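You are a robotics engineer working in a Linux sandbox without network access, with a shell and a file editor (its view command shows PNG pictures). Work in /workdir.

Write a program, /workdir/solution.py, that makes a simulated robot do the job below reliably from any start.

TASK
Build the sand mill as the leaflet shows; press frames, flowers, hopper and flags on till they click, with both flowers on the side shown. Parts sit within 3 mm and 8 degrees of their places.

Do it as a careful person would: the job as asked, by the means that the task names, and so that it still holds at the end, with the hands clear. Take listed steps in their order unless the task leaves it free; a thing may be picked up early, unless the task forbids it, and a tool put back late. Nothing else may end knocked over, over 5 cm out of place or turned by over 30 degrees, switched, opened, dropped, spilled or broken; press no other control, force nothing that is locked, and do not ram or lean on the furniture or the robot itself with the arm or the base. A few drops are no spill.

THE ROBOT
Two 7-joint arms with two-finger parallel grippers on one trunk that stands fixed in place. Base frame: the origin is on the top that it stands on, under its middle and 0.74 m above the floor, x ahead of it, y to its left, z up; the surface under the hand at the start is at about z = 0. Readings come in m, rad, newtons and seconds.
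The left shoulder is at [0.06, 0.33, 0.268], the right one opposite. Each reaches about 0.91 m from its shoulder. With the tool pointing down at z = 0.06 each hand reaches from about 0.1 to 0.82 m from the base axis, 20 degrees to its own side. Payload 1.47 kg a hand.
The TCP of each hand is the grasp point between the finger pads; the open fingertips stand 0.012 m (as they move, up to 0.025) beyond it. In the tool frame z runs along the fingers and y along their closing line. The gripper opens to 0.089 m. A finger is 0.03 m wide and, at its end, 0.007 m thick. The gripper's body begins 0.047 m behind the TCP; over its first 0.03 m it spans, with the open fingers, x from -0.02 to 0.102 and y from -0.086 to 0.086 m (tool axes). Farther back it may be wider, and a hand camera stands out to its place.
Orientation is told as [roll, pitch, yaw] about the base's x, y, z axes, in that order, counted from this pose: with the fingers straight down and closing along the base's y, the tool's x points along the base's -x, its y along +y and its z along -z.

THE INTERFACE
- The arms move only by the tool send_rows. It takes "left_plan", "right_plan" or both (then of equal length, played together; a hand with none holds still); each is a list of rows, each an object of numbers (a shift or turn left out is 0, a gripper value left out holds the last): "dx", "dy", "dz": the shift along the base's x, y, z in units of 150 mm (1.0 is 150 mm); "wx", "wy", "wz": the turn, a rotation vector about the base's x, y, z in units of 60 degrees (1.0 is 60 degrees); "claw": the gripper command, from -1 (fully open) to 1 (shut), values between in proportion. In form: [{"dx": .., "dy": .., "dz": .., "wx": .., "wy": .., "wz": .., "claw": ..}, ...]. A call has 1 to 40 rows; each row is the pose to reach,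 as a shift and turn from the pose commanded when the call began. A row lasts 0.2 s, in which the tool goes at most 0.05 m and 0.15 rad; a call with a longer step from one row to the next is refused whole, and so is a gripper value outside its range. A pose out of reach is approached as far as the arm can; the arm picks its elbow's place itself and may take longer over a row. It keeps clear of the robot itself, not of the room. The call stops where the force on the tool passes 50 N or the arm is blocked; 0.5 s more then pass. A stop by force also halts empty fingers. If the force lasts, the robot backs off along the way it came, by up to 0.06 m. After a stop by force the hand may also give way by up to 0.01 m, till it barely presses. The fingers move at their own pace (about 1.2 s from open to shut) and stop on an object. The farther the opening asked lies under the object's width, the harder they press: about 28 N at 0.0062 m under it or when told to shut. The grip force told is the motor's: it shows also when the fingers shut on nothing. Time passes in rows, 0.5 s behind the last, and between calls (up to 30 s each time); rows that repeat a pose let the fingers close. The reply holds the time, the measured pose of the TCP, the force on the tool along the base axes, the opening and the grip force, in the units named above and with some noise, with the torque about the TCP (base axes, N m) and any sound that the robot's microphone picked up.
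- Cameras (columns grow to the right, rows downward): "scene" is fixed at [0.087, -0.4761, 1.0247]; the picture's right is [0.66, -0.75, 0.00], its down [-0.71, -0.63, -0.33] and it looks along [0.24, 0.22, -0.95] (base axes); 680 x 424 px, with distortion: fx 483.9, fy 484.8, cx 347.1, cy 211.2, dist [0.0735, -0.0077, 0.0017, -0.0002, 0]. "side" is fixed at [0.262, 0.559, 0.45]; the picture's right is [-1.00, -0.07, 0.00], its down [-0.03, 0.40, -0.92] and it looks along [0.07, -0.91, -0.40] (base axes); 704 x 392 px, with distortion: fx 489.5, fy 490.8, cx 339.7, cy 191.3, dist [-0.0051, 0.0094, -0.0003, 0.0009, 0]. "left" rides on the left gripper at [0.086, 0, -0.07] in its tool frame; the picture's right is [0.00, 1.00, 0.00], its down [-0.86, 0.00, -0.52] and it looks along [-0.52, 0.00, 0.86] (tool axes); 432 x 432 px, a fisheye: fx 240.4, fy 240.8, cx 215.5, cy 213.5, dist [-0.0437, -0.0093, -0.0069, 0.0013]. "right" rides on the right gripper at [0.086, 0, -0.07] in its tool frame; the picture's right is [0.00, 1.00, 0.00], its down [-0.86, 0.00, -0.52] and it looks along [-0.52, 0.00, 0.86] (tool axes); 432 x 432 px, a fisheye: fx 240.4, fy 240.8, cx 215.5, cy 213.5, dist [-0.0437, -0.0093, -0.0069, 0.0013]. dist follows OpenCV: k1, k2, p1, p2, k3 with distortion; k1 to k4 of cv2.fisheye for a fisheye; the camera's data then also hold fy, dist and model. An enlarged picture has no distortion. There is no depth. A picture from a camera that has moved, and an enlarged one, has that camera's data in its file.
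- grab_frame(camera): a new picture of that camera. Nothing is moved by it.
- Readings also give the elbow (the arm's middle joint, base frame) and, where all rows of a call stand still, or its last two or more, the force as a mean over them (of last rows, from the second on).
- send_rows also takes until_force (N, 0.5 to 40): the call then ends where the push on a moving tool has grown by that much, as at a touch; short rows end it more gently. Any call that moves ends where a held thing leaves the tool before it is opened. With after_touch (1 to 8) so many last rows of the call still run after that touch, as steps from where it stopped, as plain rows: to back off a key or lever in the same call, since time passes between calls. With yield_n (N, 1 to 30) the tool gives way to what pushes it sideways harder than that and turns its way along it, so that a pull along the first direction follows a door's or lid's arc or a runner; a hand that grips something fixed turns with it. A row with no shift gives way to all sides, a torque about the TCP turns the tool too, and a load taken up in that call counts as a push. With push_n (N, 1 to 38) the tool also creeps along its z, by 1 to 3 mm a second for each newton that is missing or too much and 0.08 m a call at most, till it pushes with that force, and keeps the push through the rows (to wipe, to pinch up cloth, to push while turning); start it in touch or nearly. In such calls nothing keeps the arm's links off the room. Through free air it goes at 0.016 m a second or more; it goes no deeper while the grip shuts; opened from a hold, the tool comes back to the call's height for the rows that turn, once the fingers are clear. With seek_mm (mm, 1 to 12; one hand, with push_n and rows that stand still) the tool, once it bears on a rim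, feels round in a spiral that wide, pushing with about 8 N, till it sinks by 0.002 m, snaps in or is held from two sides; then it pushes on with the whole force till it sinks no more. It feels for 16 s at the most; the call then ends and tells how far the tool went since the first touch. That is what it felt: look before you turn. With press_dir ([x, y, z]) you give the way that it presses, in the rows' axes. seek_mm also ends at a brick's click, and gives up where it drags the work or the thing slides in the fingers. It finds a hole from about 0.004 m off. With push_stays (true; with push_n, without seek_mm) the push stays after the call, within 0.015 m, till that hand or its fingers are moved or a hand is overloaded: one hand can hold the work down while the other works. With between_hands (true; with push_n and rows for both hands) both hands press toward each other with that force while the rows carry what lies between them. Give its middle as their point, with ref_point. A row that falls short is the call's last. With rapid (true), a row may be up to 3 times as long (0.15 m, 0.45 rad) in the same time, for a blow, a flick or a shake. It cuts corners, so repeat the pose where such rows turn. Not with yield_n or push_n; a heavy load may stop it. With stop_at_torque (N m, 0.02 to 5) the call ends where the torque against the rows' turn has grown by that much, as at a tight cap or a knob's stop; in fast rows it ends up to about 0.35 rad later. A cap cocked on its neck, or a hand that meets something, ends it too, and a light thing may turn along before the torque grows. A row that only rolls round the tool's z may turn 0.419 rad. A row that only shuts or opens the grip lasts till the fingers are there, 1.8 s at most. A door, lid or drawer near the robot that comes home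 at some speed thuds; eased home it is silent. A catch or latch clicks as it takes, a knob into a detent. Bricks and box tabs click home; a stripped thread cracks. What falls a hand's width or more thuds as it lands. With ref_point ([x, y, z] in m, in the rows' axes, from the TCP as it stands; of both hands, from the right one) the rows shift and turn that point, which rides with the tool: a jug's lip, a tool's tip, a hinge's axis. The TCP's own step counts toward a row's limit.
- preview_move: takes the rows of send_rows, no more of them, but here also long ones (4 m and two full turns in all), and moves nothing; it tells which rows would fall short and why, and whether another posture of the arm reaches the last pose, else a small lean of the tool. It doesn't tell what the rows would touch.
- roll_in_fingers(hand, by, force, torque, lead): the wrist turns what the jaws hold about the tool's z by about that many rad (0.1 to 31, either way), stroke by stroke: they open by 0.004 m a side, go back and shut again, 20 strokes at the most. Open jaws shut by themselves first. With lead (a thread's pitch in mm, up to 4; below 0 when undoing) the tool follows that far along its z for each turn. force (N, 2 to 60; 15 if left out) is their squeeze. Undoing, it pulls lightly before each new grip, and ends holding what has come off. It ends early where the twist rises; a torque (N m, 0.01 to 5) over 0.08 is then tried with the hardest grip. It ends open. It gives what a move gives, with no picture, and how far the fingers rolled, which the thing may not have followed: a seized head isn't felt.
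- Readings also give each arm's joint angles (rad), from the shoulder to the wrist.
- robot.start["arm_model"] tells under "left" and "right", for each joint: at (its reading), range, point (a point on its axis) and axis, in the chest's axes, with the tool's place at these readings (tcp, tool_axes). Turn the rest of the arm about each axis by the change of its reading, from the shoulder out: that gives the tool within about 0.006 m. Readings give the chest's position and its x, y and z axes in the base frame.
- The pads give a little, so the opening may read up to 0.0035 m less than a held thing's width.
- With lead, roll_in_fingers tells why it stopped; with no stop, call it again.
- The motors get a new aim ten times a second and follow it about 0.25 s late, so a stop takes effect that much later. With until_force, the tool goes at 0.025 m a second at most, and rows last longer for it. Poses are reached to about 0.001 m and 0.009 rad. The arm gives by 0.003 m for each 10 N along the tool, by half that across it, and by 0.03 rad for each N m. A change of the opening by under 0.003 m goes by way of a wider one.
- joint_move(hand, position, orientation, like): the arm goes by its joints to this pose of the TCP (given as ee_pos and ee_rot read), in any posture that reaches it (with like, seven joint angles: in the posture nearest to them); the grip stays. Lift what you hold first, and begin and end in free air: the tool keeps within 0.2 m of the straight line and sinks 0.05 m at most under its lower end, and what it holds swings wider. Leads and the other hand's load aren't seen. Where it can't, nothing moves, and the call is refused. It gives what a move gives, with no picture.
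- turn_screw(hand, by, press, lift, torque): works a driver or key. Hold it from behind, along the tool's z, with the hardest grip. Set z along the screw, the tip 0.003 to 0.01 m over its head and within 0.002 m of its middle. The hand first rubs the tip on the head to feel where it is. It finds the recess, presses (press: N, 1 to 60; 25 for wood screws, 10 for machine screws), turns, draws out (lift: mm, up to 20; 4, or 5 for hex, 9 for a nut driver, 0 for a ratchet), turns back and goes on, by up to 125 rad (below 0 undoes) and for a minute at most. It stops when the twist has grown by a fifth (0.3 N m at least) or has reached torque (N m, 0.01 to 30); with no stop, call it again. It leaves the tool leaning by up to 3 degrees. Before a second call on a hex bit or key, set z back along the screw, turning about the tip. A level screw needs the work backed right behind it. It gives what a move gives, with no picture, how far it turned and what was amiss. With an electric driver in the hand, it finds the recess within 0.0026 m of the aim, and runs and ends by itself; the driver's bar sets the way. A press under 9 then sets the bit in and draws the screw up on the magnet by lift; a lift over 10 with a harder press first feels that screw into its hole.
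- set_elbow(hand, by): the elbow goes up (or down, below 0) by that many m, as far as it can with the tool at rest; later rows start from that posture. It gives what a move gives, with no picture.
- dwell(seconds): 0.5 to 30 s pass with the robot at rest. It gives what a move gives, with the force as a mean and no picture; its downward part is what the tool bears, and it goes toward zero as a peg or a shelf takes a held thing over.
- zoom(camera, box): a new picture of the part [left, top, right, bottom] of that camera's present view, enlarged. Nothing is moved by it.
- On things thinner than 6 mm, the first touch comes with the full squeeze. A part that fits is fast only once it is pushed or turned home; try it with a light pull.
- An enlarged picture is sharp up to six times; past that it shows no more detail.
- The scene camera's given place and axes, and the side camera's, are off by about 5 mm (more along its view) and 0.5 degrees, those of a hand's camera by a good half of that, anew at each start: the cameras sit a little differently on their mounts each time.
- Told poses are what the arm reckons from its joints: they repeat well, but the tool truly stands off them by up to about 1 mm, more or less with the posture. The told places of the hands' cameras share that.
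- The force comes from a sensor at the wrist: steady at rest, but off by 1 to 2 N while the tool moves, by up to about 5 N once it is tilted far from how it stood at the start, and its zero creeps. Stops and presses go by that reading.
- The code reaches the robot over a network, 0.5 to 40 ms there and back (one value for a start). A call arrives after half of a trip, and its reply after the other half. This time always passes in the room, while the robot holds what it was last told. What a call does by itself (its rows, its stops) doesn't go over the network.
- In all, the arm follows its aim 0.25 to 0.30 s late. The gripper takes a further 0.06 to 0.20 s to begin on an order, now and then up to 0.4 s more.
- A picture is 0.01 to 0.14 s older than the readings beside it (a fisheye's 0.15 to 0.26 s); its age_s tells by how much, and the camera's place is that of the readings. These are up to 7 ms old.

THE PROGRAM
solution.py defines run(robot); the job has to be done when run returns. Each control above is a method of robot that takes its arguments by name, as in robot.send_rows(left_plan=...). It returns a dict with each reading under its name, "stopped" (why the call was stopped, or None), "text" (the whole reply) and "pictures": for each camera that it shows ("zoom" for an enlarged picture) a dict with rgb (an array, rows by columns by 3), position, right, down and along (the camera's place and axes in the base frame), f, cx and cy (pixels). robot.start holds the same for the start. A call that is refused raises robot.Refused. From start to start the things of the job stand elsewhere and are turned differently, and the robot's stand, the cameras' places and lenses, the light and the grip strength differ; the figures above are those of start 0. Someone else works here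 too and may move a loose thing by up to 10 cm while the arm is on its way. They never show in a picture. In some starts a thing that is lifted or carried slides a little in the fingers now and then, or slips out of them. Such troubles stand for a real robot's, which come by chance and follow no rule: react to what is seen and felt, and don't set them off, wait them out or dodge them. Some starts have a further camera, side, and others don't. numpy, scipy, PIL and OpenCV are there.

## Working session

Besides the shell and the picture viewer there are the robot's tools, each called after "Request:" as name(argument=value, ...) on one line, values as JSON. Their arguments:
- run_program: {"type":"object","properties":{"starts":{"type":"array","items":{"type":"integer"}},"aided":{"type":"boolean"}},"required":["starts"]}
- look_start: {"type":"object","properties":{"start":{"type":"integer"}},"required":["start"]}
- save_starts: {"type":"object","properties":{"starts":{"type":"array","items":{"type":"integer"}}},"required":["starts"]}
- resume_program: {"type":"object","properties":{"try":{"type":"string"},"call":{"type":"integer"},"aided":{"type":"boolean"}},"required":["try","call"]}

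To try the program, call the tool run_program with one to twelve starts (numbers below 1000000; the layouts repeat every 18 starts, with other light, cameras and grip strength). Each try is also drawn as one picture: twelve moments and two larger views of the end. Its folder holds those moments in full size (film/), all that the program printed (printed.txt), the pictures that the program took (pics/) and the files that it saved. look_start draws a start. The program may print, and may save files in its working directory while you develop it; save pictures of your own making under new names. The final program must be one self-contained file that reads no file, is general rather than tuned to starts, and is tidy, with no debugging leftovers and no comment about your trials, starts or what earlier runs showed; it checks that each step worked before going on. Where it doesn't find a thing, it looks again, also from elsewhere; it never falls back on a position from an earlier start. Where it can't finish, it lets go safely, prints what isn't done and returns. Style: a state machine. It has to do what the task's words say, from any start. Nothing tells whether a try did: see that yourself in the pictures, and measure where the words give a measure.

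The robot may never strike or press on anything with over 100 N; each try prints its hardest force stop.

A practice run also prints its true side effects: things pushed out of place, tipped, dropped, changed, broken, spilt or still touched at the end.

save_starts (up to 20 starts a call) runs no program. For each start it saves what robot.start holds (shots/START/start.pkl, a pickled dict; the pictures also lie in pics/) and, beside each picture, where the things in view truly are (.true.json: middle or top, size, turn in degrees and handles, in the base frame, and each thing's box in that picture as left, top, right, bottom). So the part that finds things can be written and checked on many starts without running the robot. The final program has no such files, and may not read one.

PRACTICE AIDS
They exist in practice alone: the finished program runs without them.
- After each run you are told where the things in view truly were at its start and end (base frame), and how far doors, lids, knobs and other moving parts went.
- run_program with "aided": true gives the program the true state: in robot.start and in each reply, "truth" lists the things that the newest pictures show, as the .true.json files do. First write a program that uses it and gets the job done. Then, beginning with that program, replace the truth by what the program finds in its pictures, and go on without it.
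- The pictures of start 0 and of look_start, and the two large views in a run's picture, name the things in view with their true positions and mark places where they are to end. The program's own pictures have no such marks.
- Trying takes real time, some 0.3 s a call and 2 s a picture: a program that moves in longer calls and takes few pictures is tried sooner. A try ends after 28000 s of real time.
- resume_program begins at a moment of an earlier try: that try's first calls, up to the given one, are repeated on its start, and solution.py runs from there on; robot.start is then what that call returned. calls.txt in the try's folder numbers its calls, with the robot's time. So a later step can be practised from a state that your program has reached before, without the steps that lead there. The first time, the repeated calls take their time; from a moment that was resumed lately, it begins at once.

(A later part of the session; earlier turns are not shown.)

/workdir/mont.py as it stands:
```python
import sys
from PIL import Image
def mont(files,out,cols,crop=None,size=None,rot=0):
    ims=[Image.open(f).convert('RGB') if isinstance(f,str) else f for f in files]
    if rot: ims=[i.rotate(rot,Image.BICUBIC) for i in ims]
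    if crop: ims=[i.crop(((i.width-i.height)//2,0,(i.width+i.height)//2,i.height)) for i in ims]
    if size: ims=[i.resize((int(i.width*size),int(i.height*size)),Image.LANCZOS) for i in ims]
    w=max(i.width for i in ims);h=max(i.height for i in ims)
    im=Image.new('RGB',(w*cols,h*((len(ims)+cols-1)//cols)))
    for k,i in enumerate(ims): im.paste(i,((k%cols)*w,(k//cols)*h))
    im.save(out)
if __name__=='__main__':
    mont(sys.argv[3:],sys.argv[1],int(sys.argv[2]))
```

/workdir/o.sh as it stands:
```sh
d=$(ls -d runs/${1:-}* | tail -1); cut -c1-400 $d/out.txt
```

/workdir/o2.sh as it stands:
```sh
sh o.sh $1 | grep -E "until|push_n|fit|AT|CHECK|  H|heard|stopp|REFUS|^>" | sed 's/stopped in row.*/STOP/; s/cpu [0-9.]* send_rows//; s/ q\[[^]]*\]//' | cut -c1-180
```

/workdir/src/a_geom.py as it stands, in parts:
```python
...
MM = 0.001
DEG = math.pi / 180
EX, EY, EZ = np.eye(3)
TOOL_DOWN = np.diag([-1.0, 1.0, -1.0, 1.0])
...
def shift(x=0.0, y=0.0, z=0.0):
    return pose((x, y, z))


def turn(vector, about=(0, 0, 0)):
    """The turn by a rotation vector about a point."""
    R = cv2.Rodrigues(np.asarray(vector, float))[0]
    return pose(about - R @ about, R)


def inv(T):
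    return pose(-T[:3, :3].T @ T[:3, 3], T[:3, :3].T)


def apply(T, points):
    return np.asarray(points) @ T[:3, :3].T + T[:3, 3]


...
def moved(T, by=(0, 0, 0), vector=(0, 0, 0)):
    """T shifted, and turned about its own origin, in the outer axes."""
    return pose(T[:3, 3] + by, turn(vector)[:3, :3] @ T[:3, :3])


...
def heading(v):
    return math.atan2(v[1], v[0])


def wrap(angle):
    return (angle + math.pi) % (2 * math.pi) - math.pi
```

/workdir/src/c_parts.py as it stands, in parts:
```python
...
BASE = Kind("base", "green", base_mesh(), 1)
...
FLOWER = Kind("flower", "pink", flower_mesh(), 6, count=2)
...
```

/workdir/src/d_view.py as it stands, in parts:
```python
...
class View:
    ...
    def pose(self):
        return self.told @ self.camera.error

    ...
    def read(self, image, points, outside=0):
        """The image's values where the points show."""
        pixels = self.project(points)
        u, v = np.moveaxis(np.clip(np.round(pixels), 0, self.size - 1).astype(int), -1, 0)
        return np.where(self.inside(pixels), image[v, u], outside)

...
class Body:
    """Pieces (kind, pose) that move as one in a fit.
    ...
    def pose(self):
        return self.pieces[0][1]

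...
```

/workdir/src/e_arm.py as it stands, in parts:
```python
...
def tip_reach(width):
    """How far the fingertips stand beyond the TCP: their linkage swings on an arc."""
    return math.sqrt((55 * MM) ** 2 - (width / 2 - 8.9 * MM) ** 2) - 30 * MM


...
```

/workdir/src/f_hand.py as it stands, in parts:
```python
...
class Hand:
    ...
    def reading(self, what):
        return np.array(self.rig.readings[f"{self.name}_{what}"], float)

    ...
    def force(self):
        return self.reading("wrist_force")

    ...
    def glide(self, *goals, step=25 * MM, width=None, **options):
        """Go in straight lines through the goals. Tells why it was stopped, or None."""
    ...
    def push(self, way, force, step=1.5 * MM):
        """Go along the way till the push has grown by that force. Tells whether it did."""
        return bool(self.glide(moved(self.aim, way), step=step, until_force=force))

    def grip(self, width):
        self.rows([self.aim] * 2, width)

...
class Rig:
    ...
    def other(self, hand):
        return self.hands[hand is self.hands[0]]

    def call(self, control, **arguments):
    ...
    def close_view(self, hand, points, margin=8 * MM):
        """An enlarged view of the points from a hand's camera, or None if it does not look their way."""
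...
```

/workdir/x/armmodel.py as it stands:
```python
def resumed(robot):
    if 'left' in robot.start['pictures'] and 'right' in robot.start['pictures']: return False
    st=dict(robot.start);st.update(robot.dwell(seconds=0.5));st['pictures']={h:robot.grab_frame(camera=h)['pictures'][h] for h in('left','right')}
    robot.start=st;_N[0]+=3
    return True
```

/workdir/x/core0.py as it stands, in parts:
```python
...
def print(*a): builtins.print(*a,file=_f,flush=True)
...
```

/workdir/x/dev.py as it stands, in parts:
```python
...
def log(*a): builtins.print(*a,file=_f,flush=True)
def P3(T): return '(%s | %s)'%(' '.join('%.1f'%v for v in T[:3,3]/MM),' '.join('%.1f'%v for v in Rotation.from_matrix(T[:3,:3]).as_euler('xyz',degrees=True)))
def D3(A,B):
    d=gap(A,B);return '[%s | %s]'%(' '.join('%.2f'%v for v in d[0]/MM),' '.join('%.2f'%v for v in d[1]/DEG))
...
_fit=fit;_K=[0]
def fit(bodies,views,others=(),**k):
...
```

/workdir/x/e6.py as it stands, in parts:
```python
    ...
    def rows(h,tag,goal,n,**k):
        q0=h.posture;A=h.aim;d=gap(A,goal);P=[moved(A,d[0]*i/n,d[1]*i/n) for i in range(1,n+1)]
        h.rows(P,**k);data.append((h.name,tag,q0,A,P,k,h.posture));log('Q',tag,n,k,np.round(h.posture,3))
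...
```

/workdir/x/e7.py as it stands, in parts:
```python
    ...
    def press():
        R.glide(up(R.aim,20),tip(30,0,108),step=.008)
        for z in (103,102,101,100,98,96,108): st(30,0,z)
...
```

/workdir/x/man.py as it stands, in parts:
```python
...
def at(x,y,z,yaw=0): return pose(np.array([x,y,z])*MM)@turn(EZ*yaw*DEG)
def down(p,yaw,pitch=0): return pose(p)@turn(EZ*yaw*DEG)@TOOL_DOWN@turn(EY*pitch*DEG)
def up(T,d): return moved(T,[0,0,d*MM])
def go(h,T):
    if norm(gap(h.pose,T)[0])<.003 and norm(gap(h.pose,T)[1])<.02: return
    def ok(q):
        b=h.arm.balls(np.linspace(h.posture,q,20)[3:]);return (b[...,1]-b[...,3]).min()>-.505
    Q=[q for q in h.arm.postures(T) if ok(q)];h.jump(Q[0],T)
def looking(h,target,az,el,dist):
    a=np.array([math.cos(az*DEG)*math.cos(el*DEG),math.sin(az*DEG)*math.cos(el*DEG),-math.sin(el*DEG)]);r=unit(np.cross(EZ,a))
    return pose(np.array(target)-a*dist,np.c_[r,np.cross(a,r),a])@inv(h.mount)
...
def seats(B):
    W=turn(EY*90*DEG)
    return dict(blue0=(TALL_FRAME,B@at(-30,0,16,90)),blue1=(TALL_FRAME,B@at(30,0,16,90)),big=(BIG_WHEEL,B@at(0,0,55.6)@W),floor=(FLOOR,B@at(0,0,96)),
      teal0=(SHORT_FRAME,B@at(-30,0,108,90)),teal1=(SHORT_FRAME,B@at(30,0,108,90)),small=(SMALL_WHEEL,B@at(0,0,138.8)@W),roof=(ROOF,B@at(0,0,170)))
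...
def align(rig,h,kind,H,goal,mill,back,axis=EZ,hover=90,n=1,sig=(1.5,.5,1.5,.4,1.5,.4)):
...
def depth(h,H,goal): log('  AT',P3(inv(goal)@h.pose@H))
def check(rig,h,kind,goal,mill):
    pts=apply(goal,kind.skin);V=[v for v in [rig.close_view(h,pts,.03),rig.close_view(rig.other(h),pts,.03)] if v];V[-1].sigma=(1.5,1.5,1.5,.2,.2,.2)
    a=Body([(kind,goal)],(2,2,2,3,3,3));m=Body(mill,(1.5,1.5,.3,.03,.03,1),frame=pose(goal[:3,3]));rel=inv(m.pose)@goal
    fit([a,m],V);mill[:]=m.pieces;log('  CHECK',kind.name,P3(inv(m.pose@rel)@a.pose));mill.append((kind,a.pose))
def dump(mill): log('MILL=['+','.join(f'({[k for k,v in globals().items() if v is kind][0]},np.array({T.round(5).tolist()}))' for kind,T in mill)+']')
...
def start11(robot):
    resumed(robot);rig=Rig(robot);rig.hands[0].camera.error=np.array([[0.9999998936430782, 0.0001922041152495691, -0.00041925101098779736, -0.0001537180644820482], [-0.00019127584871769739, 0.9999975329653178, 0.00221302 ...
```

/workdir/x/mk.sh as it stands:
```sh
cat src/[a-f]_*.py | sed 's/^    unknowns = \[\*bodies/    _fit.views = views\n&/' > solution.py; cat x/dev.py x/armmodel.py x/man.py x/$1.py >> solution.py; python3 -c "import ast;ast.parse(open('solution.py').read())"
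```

```bash
cd /workdir && sh o2.sh
```

```text
> (30, 0, 103) [ 2.970e+01 -1.000e-01  1.034e+02] [-0.1  0.   0. ] []
> (30, 0, 102) [2.960e+01 1.000e-01 1.033e+02] [-0.2 -0.2  2.3] []
> (30, 0, 101) [ 29.3   0.4 103.3] [ 0.  -1.2  4.6] []
> (30, 0, 100) [ 29.4   0.4 103.3] [ 0.2 -0.9  6. ] []
   #13 t=206.6  right  (317.4 -84.1 127.5 | 0.1 -0.2 93.2) F[-2.1, -1.3, 10.5] M[-0.04, 0.17, 0.0] w35.2/1 heard: snap
> (30, 0, 98) [ 29.2   0.6 103.2] [ 1.2 -2.2 10.5] ['heard: snap']
> (30, 0, 96) [ 29.   1. 103.] [ 2.9 -3.8 15.1] []
> (30, 0, 108) [ 30.2   0.2 108.2] [-0.1 -0.3  0. ] []
> (50, 0, 90) [50.1 -0.3 89.9] [-0.2 -0.2 -0.1] []
> (49, 0, 90) [49.5  0.3 89.7] [-0.2 -0.3 -0.1] []
   #19 t=214.1  right  (317.8 -103.0 114.0 | 0.0 -0.1 93.2) F[-0.4, 0.1, 0.0] M[-0.03, -0.06, 0.0] w34.7/0 heard: pop
> (48.5, 0, 90) [48.1  0.  89.7] [-0.1 -0.4  0. ] ['heard: pop']
> (48, 0, 90) [48.1 -0.1 89.7] [-0.1 -0.3 -0.1] []
> (47.5, 0, 90) [48.1  0.  89.7] [-0.1 -0.1  0. ] []
> (47, 0, 90) [47.1  0.6 89.7] [-0.  -0.2 -0.1] []
> (46, 0, 90) [45.6  0.2 89.7] [-0.1 -0.2  0. ] []
> (45, 0, 90) [45.7  0.2 89.7] [-0.  -0.3 -0.2] []
> (55, 0, 90) [54.4 -0.2 89.5] [-0.3 -0.2 -0.2] []
> (30, 0, 103) [3.010e+01 1.000e-01 1.034e+02] [0.  0.  0.5] []
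> (30, 0, 102) [ 30.    0.3 103.3] [ 0.1 -0.3  2.6] []
> (30, 0, 101) [ 29.5   0.3 103.3] [-0.1 -1.1  4.6] []
> (30, 0, 100) [ 29.5   0.3 103.3] [-0.2 -0.9  6.4] []
   #31 t=228.5  right  (317.4 -84.2 127.5 | 0.1 -0.2 93.2) F[-2.3, -0.8, 10.9] M[-0.09, 0.12, 0.0] w35.2/1 heard: snap
> (30, 0, 98) [ 29.3   0.6 103.2] [ 0.7 -2.3 10.9] ['heard: snap']
> (30, 0, 96) [ 29.    0.9 102.9] [ 2.6 -3.6 15.3] []
> (30, 0, 108) [ 30.4  -0.3 107.3] [-0.3  0.  -0.2] []
> (40, 53, 90) [40.4 53.1 89.6] [-0.2  0.   0. ] []
   #36 t=236.1  right  (369.7 -92.0 114.1 | 0.0 -0.1 93.2) F[-0.1, 0.0, -0.1] M[-0.01, -0.03, -0.02] w34.7/0 heard: pop
> (40, 52, 90) [39.9 52.4 89.8] [-0.  -0.1 -0.1] ['heard: pop']
> (40, 51.5, 90) [40.1 51.  89.5] [-0.1  0.2  0.2] []
> (40, 51, 90) [40.1 51.  89.5] [0. 0. 0.] []
> (40, 50.5, 90) [40.  51.  89.5] [-0.1  0.   0.1] []
> (40, 50, 90) [39.8 50.  89.7] [-0.1 -0.2 -0.2] []
> (40, 49, 90) [39.8 48.7 89.5] [-0.4  0.1  0. ] []
> (40, 48, 90) [40.1 48.2 89.8] [-0.3  0.  -0.2] []
> (40, 58, 90) [40.5 57.9 89.6] [-0.3 -0.4 -0.3] []
> (30, 0, 103) [ 30.   -0.  104.5] [-0.3 -0.7  3.3] []
> (30, 0, 102) [ 29.5   0.2 104.4] [-0.2 -1.   4.3] []
> (30, 0, 101) [ 29.4   0.3 104.3] [-0.2 -1.1  6.2] []
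> (30, 0, 100) [ 28.8   0.7 104.2] [-0.3 -1.6  7.9] []
   #49 t=252.4  right  (317.5 -83.6 127.6 | 0.1 -0.3 93.2) F[-3.1, -1.3, 11.0] M[-0.06, 0.11, -0.01] w35.7/2 heard: snap
> (30, 0, 98) [ 28.7   0.7 103.3] [ 1.1 -3.2 11. ] ['heard: snap']
> (30, 0, 96) [ 28.7   0.8 103.3] [ 1.2 -2.9 14.6] []
> (30, 0, 108) [ 30.4  -0.6 107.6] [-0.1 -0.3 -0.1] []
```

```bash
cd /workdir
cat >> x/man.py <<'EOF'
def truth(rig,cam='right'):
    T=rig.call('grab_frame',camera=cam)['truth'];return T['things'] if isinstance(T,dict) else T
def tower(rig,B):
    L,R=rig.hands;mill=[(BASE,B)]+list(seats(B).values());pts=np.concatenate([apply(T,k.skin) for k,T in mill])
    V=[rig.close_view(h,pts) for h in rig.hands];m=Body(mill,(3,3,.1,.02,.02,2));fit([m],V,reach=4*MM);return m.pieces
def st(h,T,B,tag=''):
    h.rows([T]*3);t=h.rig.readings['text']
    log('>',tag,P3(inv(B)@h.pose),np.round(h.force@B[:3,:3],1),np.round(h.rig.other(h).force@B[:3,:3],1),re.findall('heard.*',t))
np.set_printoptions(suppress=True)
EOF
cat > x/e8.py <<'EOF'
def run(robot):
    rig=start11(robot);L,R=rig.hands
    mill=tower(rig,at(316.5,-58,0,-87.2));B=mill[0][1]
    # re-press through the roof
    G=down(apply(B,[0,0,.182+tip_reach(.035)]),93);R0=R.aim
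    go(R,up(G,60));R.glide(up(G,5),width=.035);R.push(-EZ*.022,25,step=.002);R.glide(up(G,5),step=.003);R.glide(up(G,80))
    P=at(310,-366,22,-105)
    go(R,looking(R,P[:3,3],60,65,.2));v=rig.close_view(R,apply(P,FLOWER.skin))
    bs=[Body([(FLOWER,P@turn(EZ*a*DEG))],(2,2,1,.2,.2,5)) for a in(0,30)]
    for b in bs: fit([b],[v])
    P=max(bs,key=lambda b:b.score).pose
    P=min((P@turn(EZ*60*k*DEG) for k in range(6)),key=lambda T:abs(wrap(heading(T[:3,0])-80*DEG)))
    g=shift(z=.0115)@turn(EZ*math.pi)@TOOL_DOWN@turn(EY*-20*DEG)@shift(z=.008-tip_reach(.037))
    G=P@g;log(P3(G),G[:3,:3].round(2))
    go(R,G@shift(z=-.06));R.glide(G@shift(z=-.03),width=.055);R.glide(G,step=.008);R.grip(0);H=inv(R.pose)@P
    R.glide(up(G,20),step=.005);R.glide(up(G,120))
    goal=B@at(41,0,55.6)@turn(EY*90*DEG)@turn(EZ*math.pi);log(P3(goal@inv(H)),(goal@inv(H))[:3,:3].round(2))
    go(L,looking(L,goal[:3,3],-30,30,.3))
    H,goal=align(rig,R,FLOWER,H,goal,mill,10,axis=B[:3,0],hover=50,n=1,sig=(1.5,.5,1.5,.5,3,.5))
    log('H=np.array(',H.tolist(),')');dump(mill)
EOF
sh x/mk.sh e8
```

```text
(no output)
```

Request:
resume_program(try="011_start11", call=256)

```text
start 11: the program ran to its end; ended at 355 s after 26 calls; force stops 0; side effects: mill flower is still touched; picture: runs/016_start11/film.png
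truly, at the start (base frame, m): green mill base middle [0.315, -0.055, 0.014], turned -87.0 degrees; white mill floor middle [0.184, -0.161, 0.008], turned -100.0 degrees; purple mill roof middle [0.357, -0.218, 0.008], turned -6.0 degrees; yellow mill wheel middle [0.291, 0.095, 0.031], turned -175.0 degrees; orange mill wheel middle [0.215, 0.213, 0.023], turned -160.0 degrees; red toy spade middle [0.39, -0.362, 0.053], turned -90.0 degrees; blue toy rake middle [0.39, -0.428, 0.048], turned -90.0 degrees; white sieve middle [0.436, -0.135, 0.014], turned -66.0 degrees; tall blue frame middle [0.395, 0.24, 0.055], turned -90.0 degrees; short teal frame middle [0.395, 0.19, 0.046], turned -90.0 degrees; tall blue frame middle [0.395, 0.14, 0.055], turned -90.0 degrees; short teal frame middle [0.395, 0.09, 0.046], turned -90.0 degrees; pink flower middle [0.31, -0.366, 0.03], turned -105.0 degrees; yellow flag middle [0.488, -0.081, 0.004], turned -30.0 degrees; pink flower middle [0.27, -0.428, 0.03], turned -90.0 degrees; yellow flag middle [0.3, -0.254, 0.004], turned 38.0 degrees
truly, at the end (base frame, m): green mill base middle [0.318, -0.056, 0.014], turned -87.0 degrees; white mill floor middle [0.318, -0.056, 0.104], turned -87.0 degrees; purple mill roof middle [0.318, -0.055, 0.178], turned -87.0 degrees; yellow mill wheel middle [0.318, -0.062, 0.056], turned -177.0 degrees; orange mill wheel middle [0.319, -0.062, 0.139], turned -176.0 degrees; red toy spade middle [0.394, -0.365, 0.053], turned -90.0 degrees; blue toy rake middle [0.39, -0.428, 0.048], turned -90.0 degrees; white sieve middle [0.436, -0.135, 0.014], turned -66.0 degrees; tall blue frame middle [0.317, -0.026, 0.055], turned -87.0 degrees; short teal frame middle [0.317, -0.026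, 0.137], turned -87.0 degrees; tall blue frame middle [0.32, -0.086, 0.055], turned -87.0 degrees; short teal frame middle [0.32, -0.086, 0.138], turned -87.0 degrees; pink flower middle [0.322, -0.115, 0.055], turned -179.0 degrees; yellow flag middle [0.488, -0.081, 0.004], turned -30.0 degrees; pink flower middle [0.27, -0.428, 0.03], turned -90.0 degrees; yellow flag middle [0.3, -0.254, 0.004], turned 38.0 degrees
```

```bash
cd /workdir && sh o.sh | sed 's/ q\[[^]]*\]//; s/cpu [0-9.]* //; s/send_rows//' | cut -c1-200
```

```text
   #4 t=321.1 zoom left 
   #5 t=321.1 zoom right 
  fit1 base score 0.64 n 3619 (317.4 -58.3 0.1 | 0.0 -0.0 -87.0) moved [0.88 -0.29 0.07 | -0.01 -0.01 0.18] 0.8s
   #6 t=324.2 joint_move right  (317.1 -58.2 266.4 | 0.1 0.1 93.1) F[0.0, 0.4, 0.1] M[-0.06, 0.0, 0.0] w88.3/0 dq 0.05
   #7 t=325.9  right  (316.8 -58.0 211.7 | 0.2 0.1 93.0) F[-0.1, 0.4, 0.0] M[-0.06, -0.01, 0.0] w34.7/0
   #8 t=328.6  right until_force=25 (319.9 -55.5 206.7 | 0.1 -0.2 93.0) F[-0.5, 0.2, 2.0] M[-0.11, -0.03, -0.01] w34.7/0 heard: pop stopped in row 11 (right hand): the force on the tool changed by as 
   #9 t=329.6  right  (319.6 -55.8 210.9 | 0.0 -0.3 93.0) F[-0.2, 0.3, 0.1] M[-0.05, -0.02, 0.0] w34.7/0
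   #10 t=330.7  right  (319.3 -56.0 286.1 | 0.0 -0.3 93.0) F[-0.1, 0.5, 0.0] M[-0.08, 0.0, -0.01] w34.7/0
   #11 t=332.4 joint_move right  (306.6 -371.8 124.4 | 0.1 5.9 60.1) F[0.1, 0.4, -0.1] M[-0.07, 0.01, 0.0] w34.7/0 dq 0.02
   #13 t=333.4 zoom right 
  fit2 flower score 0.60 n 215 (309.1 -365.6 23.6 | 0.0 0.0 -104.6) moved [-0.88 0.45 1.60 | 0.04 -0.03 0.40] 0.1s
  fit3 flower score 0.17 n 214 (309.5 -365.4 22.1 | 0.0 -0.0 -71.3) moved [-0.53 0.58 0.09 | -0.00 -0.00 3.72] 0.0s
(310.5 -360.2 50.3 | 180.0 20.0 75.4) [[ 0.24  0.97 -0.09]
 [ 0.91 -0.25 -0.33]
 [-0.34  0.   -0.94]]
   #14 t=337.5 joint_move right  (315.6 -340.9 107.0 | -0.1 -20.0 -104.6) F[0.4, 0.2, -0.3] M[-0.07, 0.05, -0.02] w34.7/0 dq 0.01
   #15 t=338.4  right  (312.3 -350.3 78.2 | -0.2 -20.0 -104.6) F[0.7, 0.2, 0.0] M[-0.07, 0.07, -0.03] w54.7/0
   #16 t=339.8  right  (310.5 -360.4 50.6 | -0.1 -20.0 -104.7) F[0.8, 0.1, -0.5] M[-0.08, 0.09, -0.04] w54.7/0
   #17 t=341.3  right  (310.5 -360.2 50.5 | -0.1 -19.9 -104.7) F[0.5, 0.3, 0.1] M[-0.08, 0.04, -0.03] w36.3/28
   #18 t=342.8  right  (310.1 -360.2 70.7 | -0.1 -19.9 -104.7) F[0.3, 0.4, -0.5] M[-0.11, 0.03, -0.02] w36.3/28
   #19 t=344.2  right  (309.6 -360.3 170.2 | -0.2 -19.9 -104.6) F[0.4, 0.4, -0.5] M[-0.1, 0.04, -0.01] w36.3/28
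(320.9 -126.1 61.2 | -179.7 -70.1 92.8) [[-0.02  1.   -0.05]
 [ 0.34  0.05  0.94]
 [ 0.94 -0.   -0.34]]
   #20 t=348.6 joint_move left  (189.2 -24.0 185.1 | 0.3 -28.7 -30.1) F[-0.1, -0.6, 0.3] M[0.09, -0.04, 0.09] w64.4/0 dq 0.03
   #21 t=351.7 joint_move right  (323.7 -176.3 61.0 | -0.6 70.0 -87.1) F[-2.8, 1.3, 1.3] M[-0.21, -0.12, -0.44] w36.3/27 dq 0.04
   #22 t=352.7  right  (320.9 -138.8 60.7 | -0.7 70.1 -87.7) F[-2.1, 1.3, 1.2] M[-0.18, -0.09, -0.34] w36.3/28
   #24 t=353.7 zoom right 
   #25 t=353.7 zoom left 
  fit4 flower score 0.63 n 305 (320.0 -112.2 56.2 | 79.4 -89.7 13.4) moved [0.40 -0.22 1.00 | -0.12 0.18 0.03] 0.5s
  fit4 base score 0.54 n 954 (318.4 -57.1 0.7 | 0.0 -0.0 -86.9) moved [0.99 1.20 0.59 | -0.01 -0.02 0.07] 0.5s
  H (4.9 0.3 27.0 | 179.9 19.8 0.1) other view [0.42 0.22 0.62 | 0.02 -0.06 -0.09]
   #26 t=355.5  right  (322.9 -135.0 60.5 | -0.7 70.1 -87.6) F[-2.3, 1.3, 1.5] M[-0.23, -0.1, -0.37] w36.3/28
H=np.array( [[0.9408032457562526, 0.0016974943994200206, -0.3389489213543331, 0.00485418254465428], [0.001184071946001044, -0.9999978171454303, -0.0017215336213447338, 0.00027350678384985283], [-0.338
MILL=[(BASE,np.array([[0.05325, 0.99858, -0.0005, 0.31837], [-0.99858, 0.05325, 0.00025, -0.05709], [0.00028, 0.00049, 1.0, 0.00065], [0.0, 0.0, 0.0, 1.0]])),(TALL_FRAME,np.array([[0.99858, -0.05325, 
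```

```bash
cd /workdir && python3 - <<'EOF'
s=open('x/e8.py').read()
s=s.replace("    go(R,up(G,60));R.glide(up(G,5),width=.035);R.push(-EZ*.022,25,step=.002);R.glide(up(G,5),step=.003);R.glide(up(G,80))\n","")
s=s.replace("60,65,.2)","60,65,.25)").replace("at(310,-366,22,-105)","at(310,-366,23,-105)")
s=s.replace("def run(robot):","def prefix(robot):").replace("    log('H=np.array(',H.tolist(),')');dump(mill)\n","    return rig,L,R,mill,H,goal\n")
open('x/p8.py','w').write(s)
open('x/e8.py','w').write(s+'''
def run(robot):
    rig,L,R,mill,H,goal=prefix(robot);B=mill[0][1]
    for x in (8,6,4,2,1,0,-1,-2,-3,-4,-5,-6,-7,-8):
        st(R,moved(goal,B[:3,0]*x*MM)@inv(H),B,x);depth(R,H,goal)
        if x in (6,0,-4,-8): rig.close_view(L,apply(goal,FLOWER.skin),.02)
    R.grip(.055);R.glide(R.aim@shift(z=-.04),step=.01);check(rig,R,FLOWER,goal,mill)
''')
EOF
sh x/mk.sh e8
```

```text
(no output)
```

Request:
resume_program(try="011_start11", call=256)

```text
start 11: the program ran to its end; ended at 370 s after 48 calls; force stops 0; side effects: none; picture: runs/017_start11/film.png
truly, at the start (base frame, m): green mill base middle [0.315, -0.055, 0.014], turned -87.0 degrees; white mill floor middle [0.184, -0.161, 0.008], turned -100.0 degrees; purple mill roof middle [0.357, -0.218, 0.008], turned -6.0 degrees; yellow mill wheel middle [0.291, 0.095, 0.031], turned -175.0 degrees; orange mill wheel middle [0.215, 0.213, 0.023], turned -160.0 degrees; red toy spade middle [0.39, -0.362, 0.053], turned -90.0 degrees; blue toy rake middle [0.39, -0.428, 0.048], turned -90.0 degrees; white sieve middle [0.436, -0.135, 0.014], turned -66.0 degrees; tall blue frame middle [0.395, 0.24, 0.055], turned -90.0 degrees; short teal frame middle [0.395, 0.19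, 0.046], turned -90.0 degrees; tall blue frame middle [0.395, 0.14, 0.055], turned -90.0 degrees; short teal frame middle [0.395, 0.09, 0.046], turned -90.0 degrees; pink flower middle [0.31, -0.366, 0.03], turned -105.0 degrees; yellow flag middle [0.488, -0.081, 0.004], turned -30.0 degrees; pink flower middle [0.27, -0.428, 0.03], turned -90.0 degrees; yellow flag middle [0.3, -0.254, 0.004], turned 38.0 degrees
truly, at the end (base frame, m): green mill base middle [0.317, -0.055, 0.014], turned -87.0 degrees; white mill floor middle [0.313, -0.055, 0.105], turned -87.0 degrees; purple mill roof middle [0.309, -0.054, 0.179], turned -87.0 degrees; yellow mill wheel middle [0.315, -0.059, 0.057], turned -177.0 degrees; orange mill wheel middle [0.311, -0.06, 0.14], turned -177.0 degrees; red toy spade middle [0.394, -0.365, 0.053], turned -90.0 degrees; white sieve middle [0.436, -0.135, 0.014], turned -66.0 degrees; tall blue frame middle [0.314, -0.024, 0.056], turned -87.0 degrees; short teal frame middle [0.31, -0.025, 0.139], turned -87.0 degrees; tall blue frame middle [0.317, -0.085, 0.056], turned -87.0 degrees; short teal frame middle [0.313, -0.085, 0.139], turned -88.0 degrees; pink flower middle [0.317, -0.101, 0.057], turned 3.0 degrees; yellow flag middle [0.488, -0.081, 0.004], turned -30.0 degrees; pink flower middle [0.27, -0.428, 0.03], turned -90.0 degrees; yellow flag middle [0.3, -0.254, 0.004], turned 38.0 degrees; red hopper middle [0.466, -0.321, 0.024], turned 69.0 degrees
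```

```bash
cd /workdir && sh o2.sh; ls runs/017*/pics
```

```text
  fit1 base score 0.63 n 3619 (317.3 -58.3 0.1 | 0.0 -0.0 -87.0) moved [0.83 -0.30 0.06 | -0.01 -0.01 0.17] 0.8s
  fit2 flower score 0.66 n 217 (309.5 -365.5 23.9 | 0.0 0.0 -104.6) moved [-0.50 0.50 0.87 | 0.03 -0.03 0.38] 0.1s
  fit3 flower score 0.22 n 214 (309.6 -365.3 23.2 | -0.0 0.0 -74.4) moved [-0.41 0.71 0.17 | 0.00 0.00 0.56] 0.0s
  fit4 flower score 0.63 n 288 (320.1 -110.9 56.1 | 15.8 -89.8 76.9) moved [-0.15 1.05 0.75 | -0.14 0.03 -0.07] 0.5s
  fit4 base score 0.57 n 964 (317.7 -58.9 0.7 | 0.0 -0.0 -86.8) moved [0.40 -0.57 0.61 | -0.01 -0.03 0.21] 0.5s
  H (5.1 0.4 27.4 | 179.9 19.8 0.1) other view [-0.29 0.86 1.46 | 0.19 -0.06 -0.13]
> 8 (76.5 -0.1 59.7 | 179.9 -70.0 -179.8) [-1.2 -2.   1.4] [ 0.2 -0.   0.1] []
  AT (-0.5 -0.2 8.0 | -0.0 0.2 -0.1)
> 6 (74.7 -0.3 59.6 | 179.9 -70.0 -179.8) [-1.4 -2.2  1.3] [ 0.2 -0.2  0. ] []
  AT (-0.6 -0.0 6.3 | -0.0 0.2 -0.1)
> 4 (72.6 -0.0 59.7 | 179.9 -70.0 -179.8) [-1.4 -2.3  1.6] [ 0.3 -0.2  0.1] []
  AT (-0.5 -0.4 4.1 | -0.0 0.2 -0.1)
> 2 (70.5 -0.0 60.0 | 179.9 -70.0 -179.7) [-0.9 -2.6  2. ] [ 0.1 -0.1  0.2] []
  AT (-0.2 -0.3 2.0 | 0.1 0.2 -0.1)
> 1 (69.2 -0.0 59.8 | 179.9 -70.0 -179.7) [-1.4 -2.2  1.9] [-0.  -0.2  0.2] []
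  AT (-0.4 -0.3 0.7 | 0.1 0.2 -0.1)
> 0 (68.5 -0.9 60.0 | 179.9 -70.0 -179.8) [-1.2 -2.   1.6] [-0.1  0.   0.4] []
  AT (-0.2 0.5 0.0 | -0.0 0.2 -0.1)
> -1 (68.0 -0.4 60.1 | 179.9 -70.0 -179.8) [-0.8 -2.2  2. ] [ 0.1 -0.   0.3] []
  AT (-0.1 -0.0 -0.5 | -0.0 0.2 -0.1)
> -2 (66.6 -0.5 60.2 | 179.9 -70.0 -179.8) [-0.2 -2.   2.4] [-0.1 -0.1  0.3] []
  AT (0.0 0.1 -1.9 | -0.0 0.2 -0.1)
> -3 (65.7 -0.7 60.3 | 179.9 -70.0 -179.8) [-0.2 -2.1  2.6] [ 0.1 -0.1  0.4] []
  AT (0.1 0.4 -2.8 | -0.0 0.2 -0.1)
> -4 (65.3 -0.4 60.8 | 179.9 -70.0 -179.7) [-0.  -2.4  2.8] [ 0.1 -0.1  0.3] []
  AT (0.6 0.1 -3.2 | 0.1 0.2 -0.1)
> -5 (64.1 -0.3 60.1 | 179.9 -70.1 -179.7) [-0.  -2.2  4.7] [ 0.1 -0.1  0.1] []
  AT (-0.1 -0.1 -4.4 | 0.1 0.1 -0.1)
> -6 (62.9 -0.7 60.8 | 179.9 -70.1 -179.8) [-0.4 -2.   3.2] [0.1 0.2 0.2] []
  AT (0.6 0.3 -5.6 | -0.0 0.1 -0.1)
> -7 (62.1 -0.6 60.5 | 179.9 -70.1 -179.7) [-0.1 -2.3  4.5] [0.1 0.2 0.2] []
  AT (0.3 0.3 -6.4 | 0.1 0.1 -0.1)
> -8 (60.9 -1.2 60.7 | 179.9 -70.1 -179.8) [-0.6 -2.1  3.1] [0.  0.2 0.1] []
  AT (0.5 0.8 -7.6 | -0.0 0.1 -0.1)
  fit5 flower score 0.61 n 303 (317.6 -95.0 57.9 | -80.1 -87.0 173.4) moved [-2.39 4.82 1.66 | -0.33 -2.92 0.18] 0.5s
  fit5 base score 0.38 n 954 (316.1 -56.4 0.7 | 0.0 -0.0 -87.0) moved [-1.62 2.49 0.07 | 0.00 -0.00 -0.14] 0.5s
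  CHECK flower (1.6 0.5 -2.4 | 0.3 0.5 2.9)
299_left.json
299_left.png
300_right.json
300_right.png
301_zoom.json
301_zoom.png
302_zoom.json
302_zoom.png
305_zoom.json
305_zoom.png
317_zoom.json
317_zoom.png
318_zoom.json
318_zoom.png
323_zoom.json
323_zoom.png
330_zoom.json
330_zoom.png
336_zoom.json
336_zoom.png
342_zoom.json
342_zoom.png
346_zoom.json
346_zoom.png
347_zoom.json
347_zoom.png
```

```bash
cd /workdir && d=runs/017_start11; python3 mont.py a.png 4 $d/pics/{317,318,323,330,336,342,346,347}_zoom.png; python3 -c "
from PIL import Image;print(Image.open('a.png').size)"
```

```text
(1728, 864)
```

View /workdir/a.png

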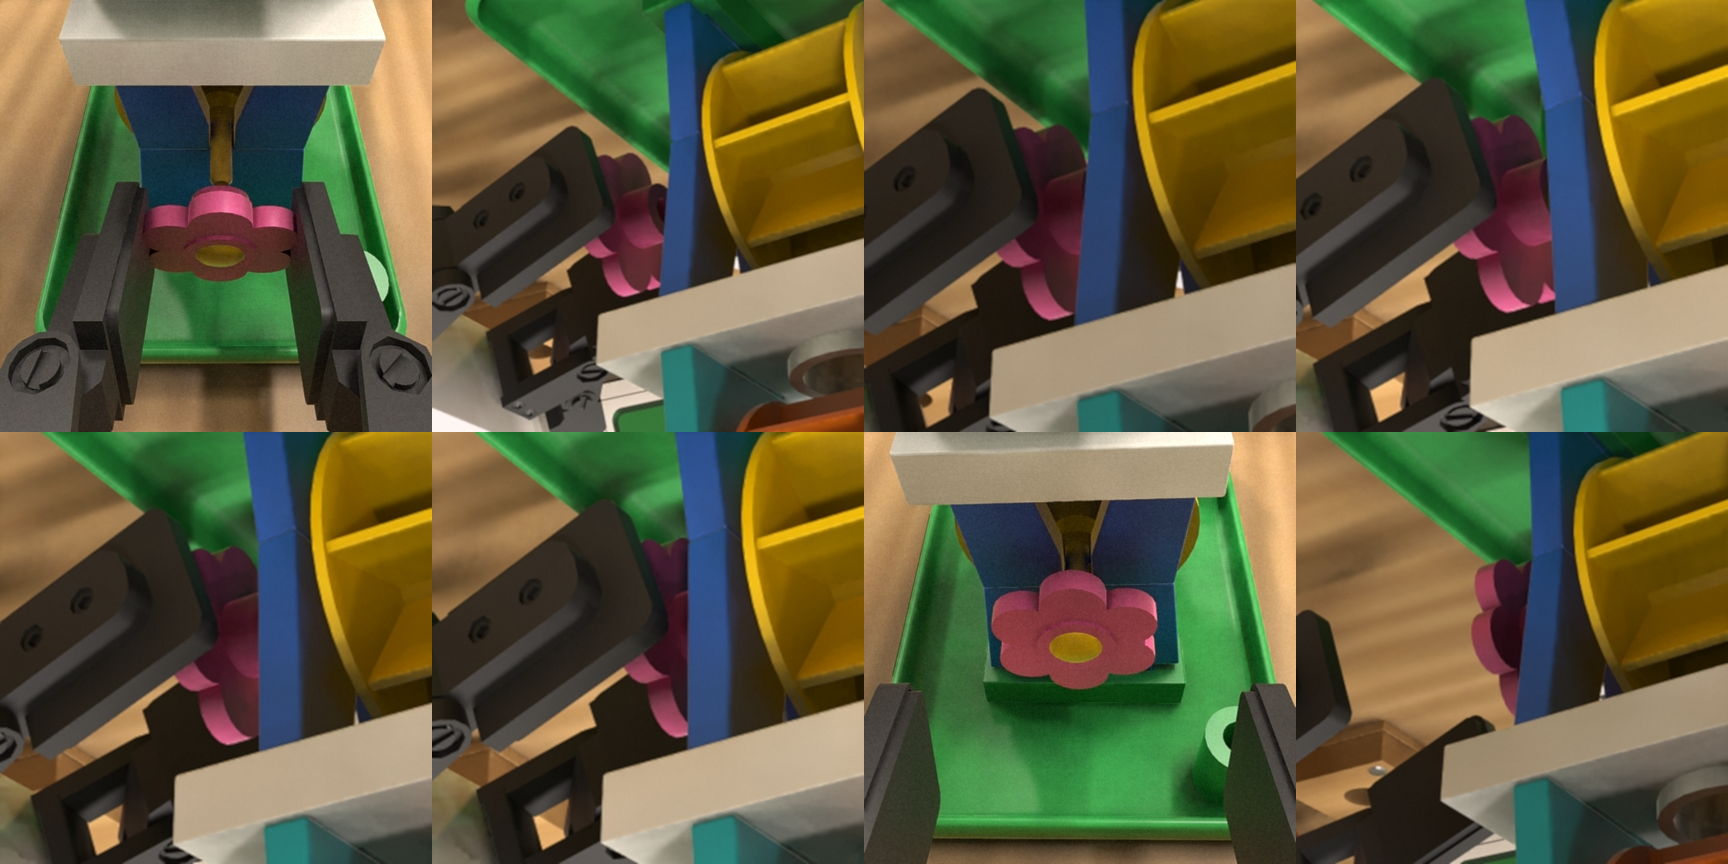

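```bash
cd /workdir && cat > x/e9.py <<'EOF'
def run(robot):
    rig=start11(robot);L,R=rig.hands
    B=at(317.3,-58.3,0,-87);D=[]
    for x in (30,-30):
        G=down(apply(B,[x*MM,0,.182+tip_reach(.035)]),93)
        go(R,up(G,40));R.glide(up(G,3),width=.035);off=np.zeros(3)
        for z in (0,-2,-4,-6,-8,-10,-12,-14,-16,-18,-20):
            T=moved(up(G,z),off);st(R,T,B,(z,np.round(off/MM,1)));D.append((R.posture,T,R.pose,R.force,R.reading('moment')))
            off[:2]+=0.8*(G[:2,3]-R.pose[:2,3])
        R.glide(G,up(G,10),step=.004)
    pickle.dump(D,open('D.pkl','wb'))
EOF
sh x/mk.sh e9
```

```text
(no output)
```

Request:
resume_program(try="011_start11", call=256)

```text
start 11: the program ran to its end; ended at 357 s after 31 calls; force stops 0; side effects: none; picture: runs/018_start11/film.png
truly, at the start (base frame, m): green mill base middle [0.315, -0.055, 0.014], turned -87.0 degrees; white mill floor middle [0.184, -0.161, 0.008], turned -100.0 degrees; purple mill roof middle [0.357, -0.218, 0.008], turned -6.0 degrees; yellow mill wheel middle [0.291, 0.095, 0.031], turned -175.0 degrees; orange mill wheel middle [0.215, 0.213, 0.023], turned -160.0 degrees; red toy spade middle [0.39, -0.362, 0.053], turned -90.0 degrees; blue toy rake middle [0.39, -0.428, 0.048], turned -90.0 degrees; white sieve middle [0.436, -0.135, 0.014], turned -66.0 degrees; tall blue frame middle [0.395, 0.24, 0.055], turned -90.0 degrees; short teal frame middle [0.395, 0.19, 0.046], turned -90.0 degrees; tall blue frame middle [0.395, 0.14, 0.055], turned -90.0 degrees; short teal frame middle [0.395, 0.09, 0.046], turned -90.0 degrees; pink flower middle [0.31, -0.366, 0.03], turned -105.0 degrees; yellow flag middle [0.488, -0.081, 0.004], turned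 -30.0 degrees; pink flower middle [0.27, -0.428, 0.03], turned -90.0 degrees; yellow flag middle [0.3, -0.254, 0.004], turned 38.0 degrees
truly, at the end (base frame, m): green mill base middle [0.319, -0.058, 0.014], turned -87.0 degrees; white mill floor middle [0.319, -0.059, 0.104], turned -87.0 degrees; purple mill roof middle [0.319, -0.058, 0.178], turned -87.0 degrees; yellow mill wheel middle [0.319, -0.064, 0.056], turned -177.0 degrees; orange mill wheel middle [0.32, -0.065, 0.139], turned -177.0 degrees; red toy spade middle [0.39, -0.362, 0.053], turned -90.0 degrees; blue toy rake middle [0.39, -0.428, 0.048], turned -90.0 degrees; white sieve middle [0.436, -0.135, 0.014], turned -66.0 degrees; tall blue frame middle [0.317, -0.028, 0.055], turned -87.0 degrees; short teal frame middle [0.318, -0.029, 0.138], turned -87.0 degrees; tall blue frame middle [0.32, -0.088, 0.055], turned -87.0 degrees; short teal frame middle [0.321, -0.089, 0.138], turned -88.0 degrees; pink flower middle [0.31, -0.366, 0.03], turned -105.0 degrees; yellow flag middle [0.488, -0.081, 0.004], turned -30.0 degrees; pink flower middle [0.27, -0.428, 0.03], turned -90.0 degrees; yellow flag middle [0.3, -0.254, 0.004], turned 38.0 degrees
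```

```bash
cd /workdir && sh o2.sh
```

```text
> (0, array([0., 0., 0.])) (29.7 0.1 206.8 | 180.0 -0.3 -0.2) [-0.4  0.  -0.1] [0.5 0.1 0.1] []
> (-2, array([-0.1, -0.2,  0. ])) (30.1 0.2 206.6 | -179.9 0.0 -0.2) [-0.6 -0.4  3.7] [ 0.5 -0.   0.4] []
> (-4, array([-0.3, -0.2,  0. ])) (29.2 0.9 206.6 | 180.0 0.1 -0.2) [ 0.3 -1.   7.1] [0.4 0.1 0.4] []
   #9 t=329.1  right  (319.3 -87.7 206.5 | -0.1 -0.1 92.8) F[-0.7, -0.2, 9.7] M[-0.09, 0.13, 0.01] w35.2/1 heard: pop
> (-6, array([-1. , -0.9,  0. ])) (29.5 0.5 206.5 | -179.9 0.1 -0.2) [ 0.2 -0.7  9.7] [ 0.6 -0.1  0.4] ['heard: pop']
   #10 t=330.2  right  (319.8 -87.4 206.5 | -0.1 -0.2 92.9) F[-3.0, -1.9, 16.3] M[-0.32, 0.34, 0.01] w35.7/2 heard: snap
> (-8, array([-1.3, -1.3,  0. ])) (29.2 1.0 206.5 | -179.9 0.2 -0.1) [ 1.7 -3.1 16.3] [ 0.2 -0.   0.5] ['heard: snap']
> (-10, array([-2., -2.,  0.])) (29.5 0.5 206.5 | -179.7 0.3 -0.2) [-0.1 -0.9 16.9] [ 0.2 -0.   0.3] []
   #12 t=332.4  right  (319.0 -87.5 206.0 | -0.4 -0.3 92.8) F[-1.7, -0.4, 19.7] M[-0.22, 0.2, 0.01] w36.3/4 heard: pop
> (-12, array([-2.4, -2.4,  0. ])) (29.2 0.2 206.0 | -179.6 0.3 -0.2) [ 0.3 -1.7 19.7] [ 0.2 -0.2  0.5] ['heard: pop']
> (-14, array([-2.5, -3. ,  0. ])) (29.8 0.4 205.8 | -179.6 0.4 -0.1) [ 0.3 -2.2 23.4] [ 0.2 -0.1  0.3] []
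> (-16, array([-2.8, -3.3,  0. ])) (29.5 0.7 205.9 | -179.5 0.6 -0.1) [ 0.5 -2.7 26.8] [ 0.2 -0.   0.4] []
> (-18, array([-3.3, -3.7,  0. ])) (29.4 0.7 205.7 | -179.2 0.6 -0.1) [ 0.9 -3.1 29.6] [ 0.2 -0.   0.5] []
> (-20, array([-3.8, -4.2,  0. ])) (29.6 0.8 205.7 | -179.1 0.7 -0.1) [ 0.6 -3.3 31.1] [ 0.3 -0.2  0.3] []
   #17 t=339.1  right  (318.1 -87.4 206.9 | 0.0 -0.4 92.9) F[0.2, 0.7, -0.1] M[-0.09, 0.02, 0.0] w35.2/0 STOP
> (0, array([0., 0., 0.])) (-30.3 -0.5 206.7 | 179.9 0.1 -0.1) [-0.7 -0.3  0.8] [ 0.3 -0.3  0.6] []
   #21 t=343.3  right  (316.3 -28.5 206.6 | 0.2 -0.2 92.9) F[-1.2, 0.7, 4.0] M[-0.16, 0.05, -0.02] w35.7/0 heard: snap
> (-2, array([ 0.4, -0.2,  0. ])) (-29.8 0.6 206.6 | 179.8 0.2 -0.1) [-0.8 -1.2  4. ] [ 0.2 -0.4  0.6] ['heard: snap']
> (-4, array([-0. , -0.1,  0. ])) (-30.7 0.7 206.5 | 179.9 0.2 -0.2) [-0.2 -1.5  7.2] [ 0.2 -0.2  0.4] []
> (-6, array([-0.6, -0.7,  0. ])) (-30.6 0.8 206.5 | 180.0 0.3 -0.1) [-0.9 -0.6 10. ] [-0.  -0.3  0.4] []
> (-8, array([-1.2, -1.2,  0. ])) (-30.5 0.3 206.4 | -179.8 0.3 -0.2) [-0.8  0.  12.6] [ 0.2 -0.4  0.4] []
> (-10, array([-1.4, -1.6,  0. ])) (-30.2 0.4 205.0 | -179.7 0.4 -0.2) [-0.6 -0.7 12.9] [ 0.4 -0.1  0.3] []
   #26 t=349.7  right  (316.4 -27.1 206.5 | 0.0 -0.2 92.8) F[-0.3, 0.4, 1.1] M[-0.1, 0.0, -0.01] w37.5/0 STOP
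> (-12, array([-1.7, -1.8,  0. ])) (-31.2 0.7 206.5 | 180.0 0.2 -0.2) [-0.4 -0.3  1.1] [ 0.3 -0.2  0.3] []
> (-14, array([-2.2, -2.8,  0. ])) (-30.7 -0.1 205.6 | -179.5 0.7 -0.2) [-1.4 -3.3 21.4] [ 0.1 -0.2  0.2] []
> (-16, array([-2.1, -3.4,  0. ])) (-31.1 0.0 205.6 | -179.3 0.6 -0.2) [-1.1 -3.9 25.4] [ 0.1 -0.6  0.3] []
> (-18, array([-2.1, -4.3,  0. ])) (-30.8 0.1 205.6 | -179.1 0.7 -0.2) [-3.1 -3.9 26. ] [-0.  -0.2  0.4] []
> (-20, array([-2.2, -5. ,  0. ])) (-31.0 0.9 205.4 | -179.0 0.7 -0.2) [-1.3 -4.6 30.1] [-0.  -0.1  0.3] []
   #31 t=357.0  right  (314.9 -28.8 207.2 | -0.2 -0.2 92.8) F[-0.2, 0.5, 0.3] M[-0.08, -0.02, -0.02] w34.0/0 STOP
```

```bash
cd /workdir && grep -h stopped runs/018*/out.txt | sed 's/ q\[[^]]*\]//'; grep -h "heard" runs/00[5-9]*/out.txt | cut -c1-250; grep -h -B3 -A3 "heard" runs/007*/out.txt | sed 's/ q\[[^]]*\]//' | cut -c1-200
```

```text
   #17 t=339.1 cpu 0.0 send_rows right  (318.1 -87.4 206.9 | 0.0 -0.4 92.9) F[0.2, 0.7, -0.1] M[-0.09, 0.02, 0.0] w35.2/0 stopped in row 6 (right hand): the held thing left the tool; the commanded pose is now the measured one
   #26 t=349.7 cpu 0.0 send_rows right  (316.4 -27.1 206.5 | 0.0 -0.2 92.8) F[-0.3, 0.4, 1.1] M[-0.1, 0.0, -0.01] w37.5/0 stopped in row 3 (right hand): the held thing left the tool; the commanded pose is now the measured one
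   #31 t=357.0 cpu 0.0 send_rows right  (314.9 -28.8 207.2 | -0.2 -0.2 92.8) F[-0.2, 0.5, 0.3] M[-0.08, -0.02, -0.02] w34.0/0 stopped in row 8 (right hand): the held thing left the tool; the commanded pose is now the measured one
heard: snap
   #55 t=73.8 cpu 0.0 send_rows left until_force=20 (315.5 -25.7 88.7 | 0.2 0.5 -176.6) F[-4.0, 4.3, 18.1] M[0.2, 0.23, 0.01] w8.0/28 heard: snap
   #89 t=108.6 cpu 0.0 send_rows left until_force=20 (318.0 -86.7 90.4 | 0.1 -0.1 -176.4) F[-3.6, 3.9, 17.0] M[0.25, -0.05, 0.04] w8.0/28 heard: snap
   #53 t=67.9 cpu 0.0 send_rows left  (314.3 -23.6 102.0 | 0.2 0.6 -176.6) F[0.2, -0.2, -0.2] M[0.03, 0.03, -0.01] w8.0/28
   #54 t=71.2 cpu 0.0 send_rows left until_force=3 (314.5 -24.2 90.2 | 0.2 0.6 -176.5) F[0.0, 0.1, 0.7] M[-0.02, 0.0, 0.01] w8.0/28 stopped in row 14 (left hand): the force on the tool changed by as m
  AT (0.9 0.5 1.4 | -0.1 -0.3 0.1)
   #55 t=73.8 cpu 0.0 send_rows left until_force=20 (315.5 -25.7 88.7 | 0.2 0.5 -176.6) F[-4.0, 4.3, 18.1] M[0.2, 0.23, 0.01] w8.0/28 heard: snap
  AT (1.7 -1.0 -0.1 | -0.1 -0.3 0.0)
   #56 t=74.5 cpu 0.0 send_rows left  (313.6 -24.6 88.8 | 0.1 0.4 -176.6) F[0.5, -0.1, 0.2] M[-0.07, -0.15, 0.01] w8.0/28
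   #57 t=75.8 cpu 0.0 send_rows left  (313.6 -24.6 88.8 | 0.1 0.4 -177.0) F[0.1, 0.0, 0.1] M[0.01, 0.01, -0.01] w28.1/0
--
   #87 t=102.8 cpu 0.0 send_rows left  (317.5 -84.6 103.5 | 0.1 -0.4 -176.5) F[-0.3, 0.0, 0.1] M[0.01, -0.03, 0.01] w8.0/28
   #88 t=106.1 cpu 0.0 send_rows left until_force=3 (317.2 -84.8 91.6 | 0.1 -0.4 -176.5) F[-0.1, 0.0, 1.2] M[0.0, 0.0, 0.01] w8.0/28 stopped in row 14 (left hand): the force on the tool changed by as 
  AT (-0.1 0.3 1.2 | 0.1 0.4 -0.0)
   #89 t=108.6 cpu 0.0 send_rows left until_force=20 (318.0 -86.7 90.4 | 0.1 -0.1 -176.4) F[-3.6, 3.9, 17.0] M[0.25, -0.05, 0.04] w8.0/28 heard: snap
  AT (0.9 -1.7 -0.0 | 0.1 0.1 0.0)
   #90 t=109.4 cpu 0.0 send_rows left  (316.6 -84.2 90.4 | 0.2 -0.0 -176.4) F[0.3, -0.3, 1.4] M[-0.02, -0.11, -0.02] w8.0/28
   #91 t=110.7 cpu 0.0 send_rows left  (316.6 -84.2 90.3 | 0.2 -0.0 -176.4) F[-0.2, 0.0, 0.3] M[0.0, -0.02, 0.01] w28.1/0
```

```bash
cd /workdir && cat > x/e7.py <<'EOF'
def run(robot):
    rig=start11(robot);L,R=rig.hands
    S=L.aim;R0=R.aim
    L.glide(up(S,15),step=.002)
    L.glide(up(S,55),moved(S,[-.12,.13,.055]),moved(S,[-.12,.13,-.094]));L.grip(.088);L.glide(up(L.aim,100))
    B=at(315.4,-55.3,0,-86.9);w=.035
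    go(L,looking(L,apply(B,[.03,0,.045]),0,38,.2))
    def tip(x,y,z): return down(apply(B,np.array([x,y,z])*MM)+EZ*tip_reach(w),93.1)
    m=Body([(BASE,B)],(2,2,1,.5,.5,1));f=Body([seats(B)['blue1']],(1,1,1,2,2,2))
    def st(x,y,z):
        R.rows([tip(x,y,z)]*3);t=rig.readings['text'];F=R.force
        pts=apply(B,np.array([(30,-30,10),(30,30,10),(30,0,75)])*MM)
        V=[rig.close_view(h,pts) for h in(L,R)]
        for v in V: v.sigma=(2,2,2,.3,.3,.3)
        _fit([m,f],V,[seats(m.pose)[k] for k in('blue0','big')],reach=1.5*MM)
        log('>',(x,y,z),np.round(F@B[:3,:3],1),D3(at(30,0,16,90),inv(m.pose)@f.pose),np.round((inv(B)@m.pose)[:2,3]/MM,1),re.findall('heard.*',t))
    def press():
        R.glide(up(R.aim,20),tip(30,0,108),step=.008)
        for z in (108,102,101,100,99,98,97,108): st(30,0,z)
    go(R,tip(30,0,160));R.glide(tip(30,0,130),width=w);press()
    R.glide(tip(55,0,110),tip(55,0,90),step=.008)
    for x in (50,49,48.5,48,47,46,55): st(x,0,90)
    press()
    R.glide(tip(40,0,112),tip(40,58,112),tip(40,58,90),step=.008)
    for y in (54,53,52.5,52,58): st(40,y,90)
    press()
EOF
sh x/mk.sh e7; sed -i 's/until|push_n|fit|AT|CHECK|  H|heard|stopp|REFUS|^>/${2:-until|push_n|fit|AT|CHECK|  H|heard|stopp|REFUS|^>}/' o2.sh
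```

```text
(no output)
```

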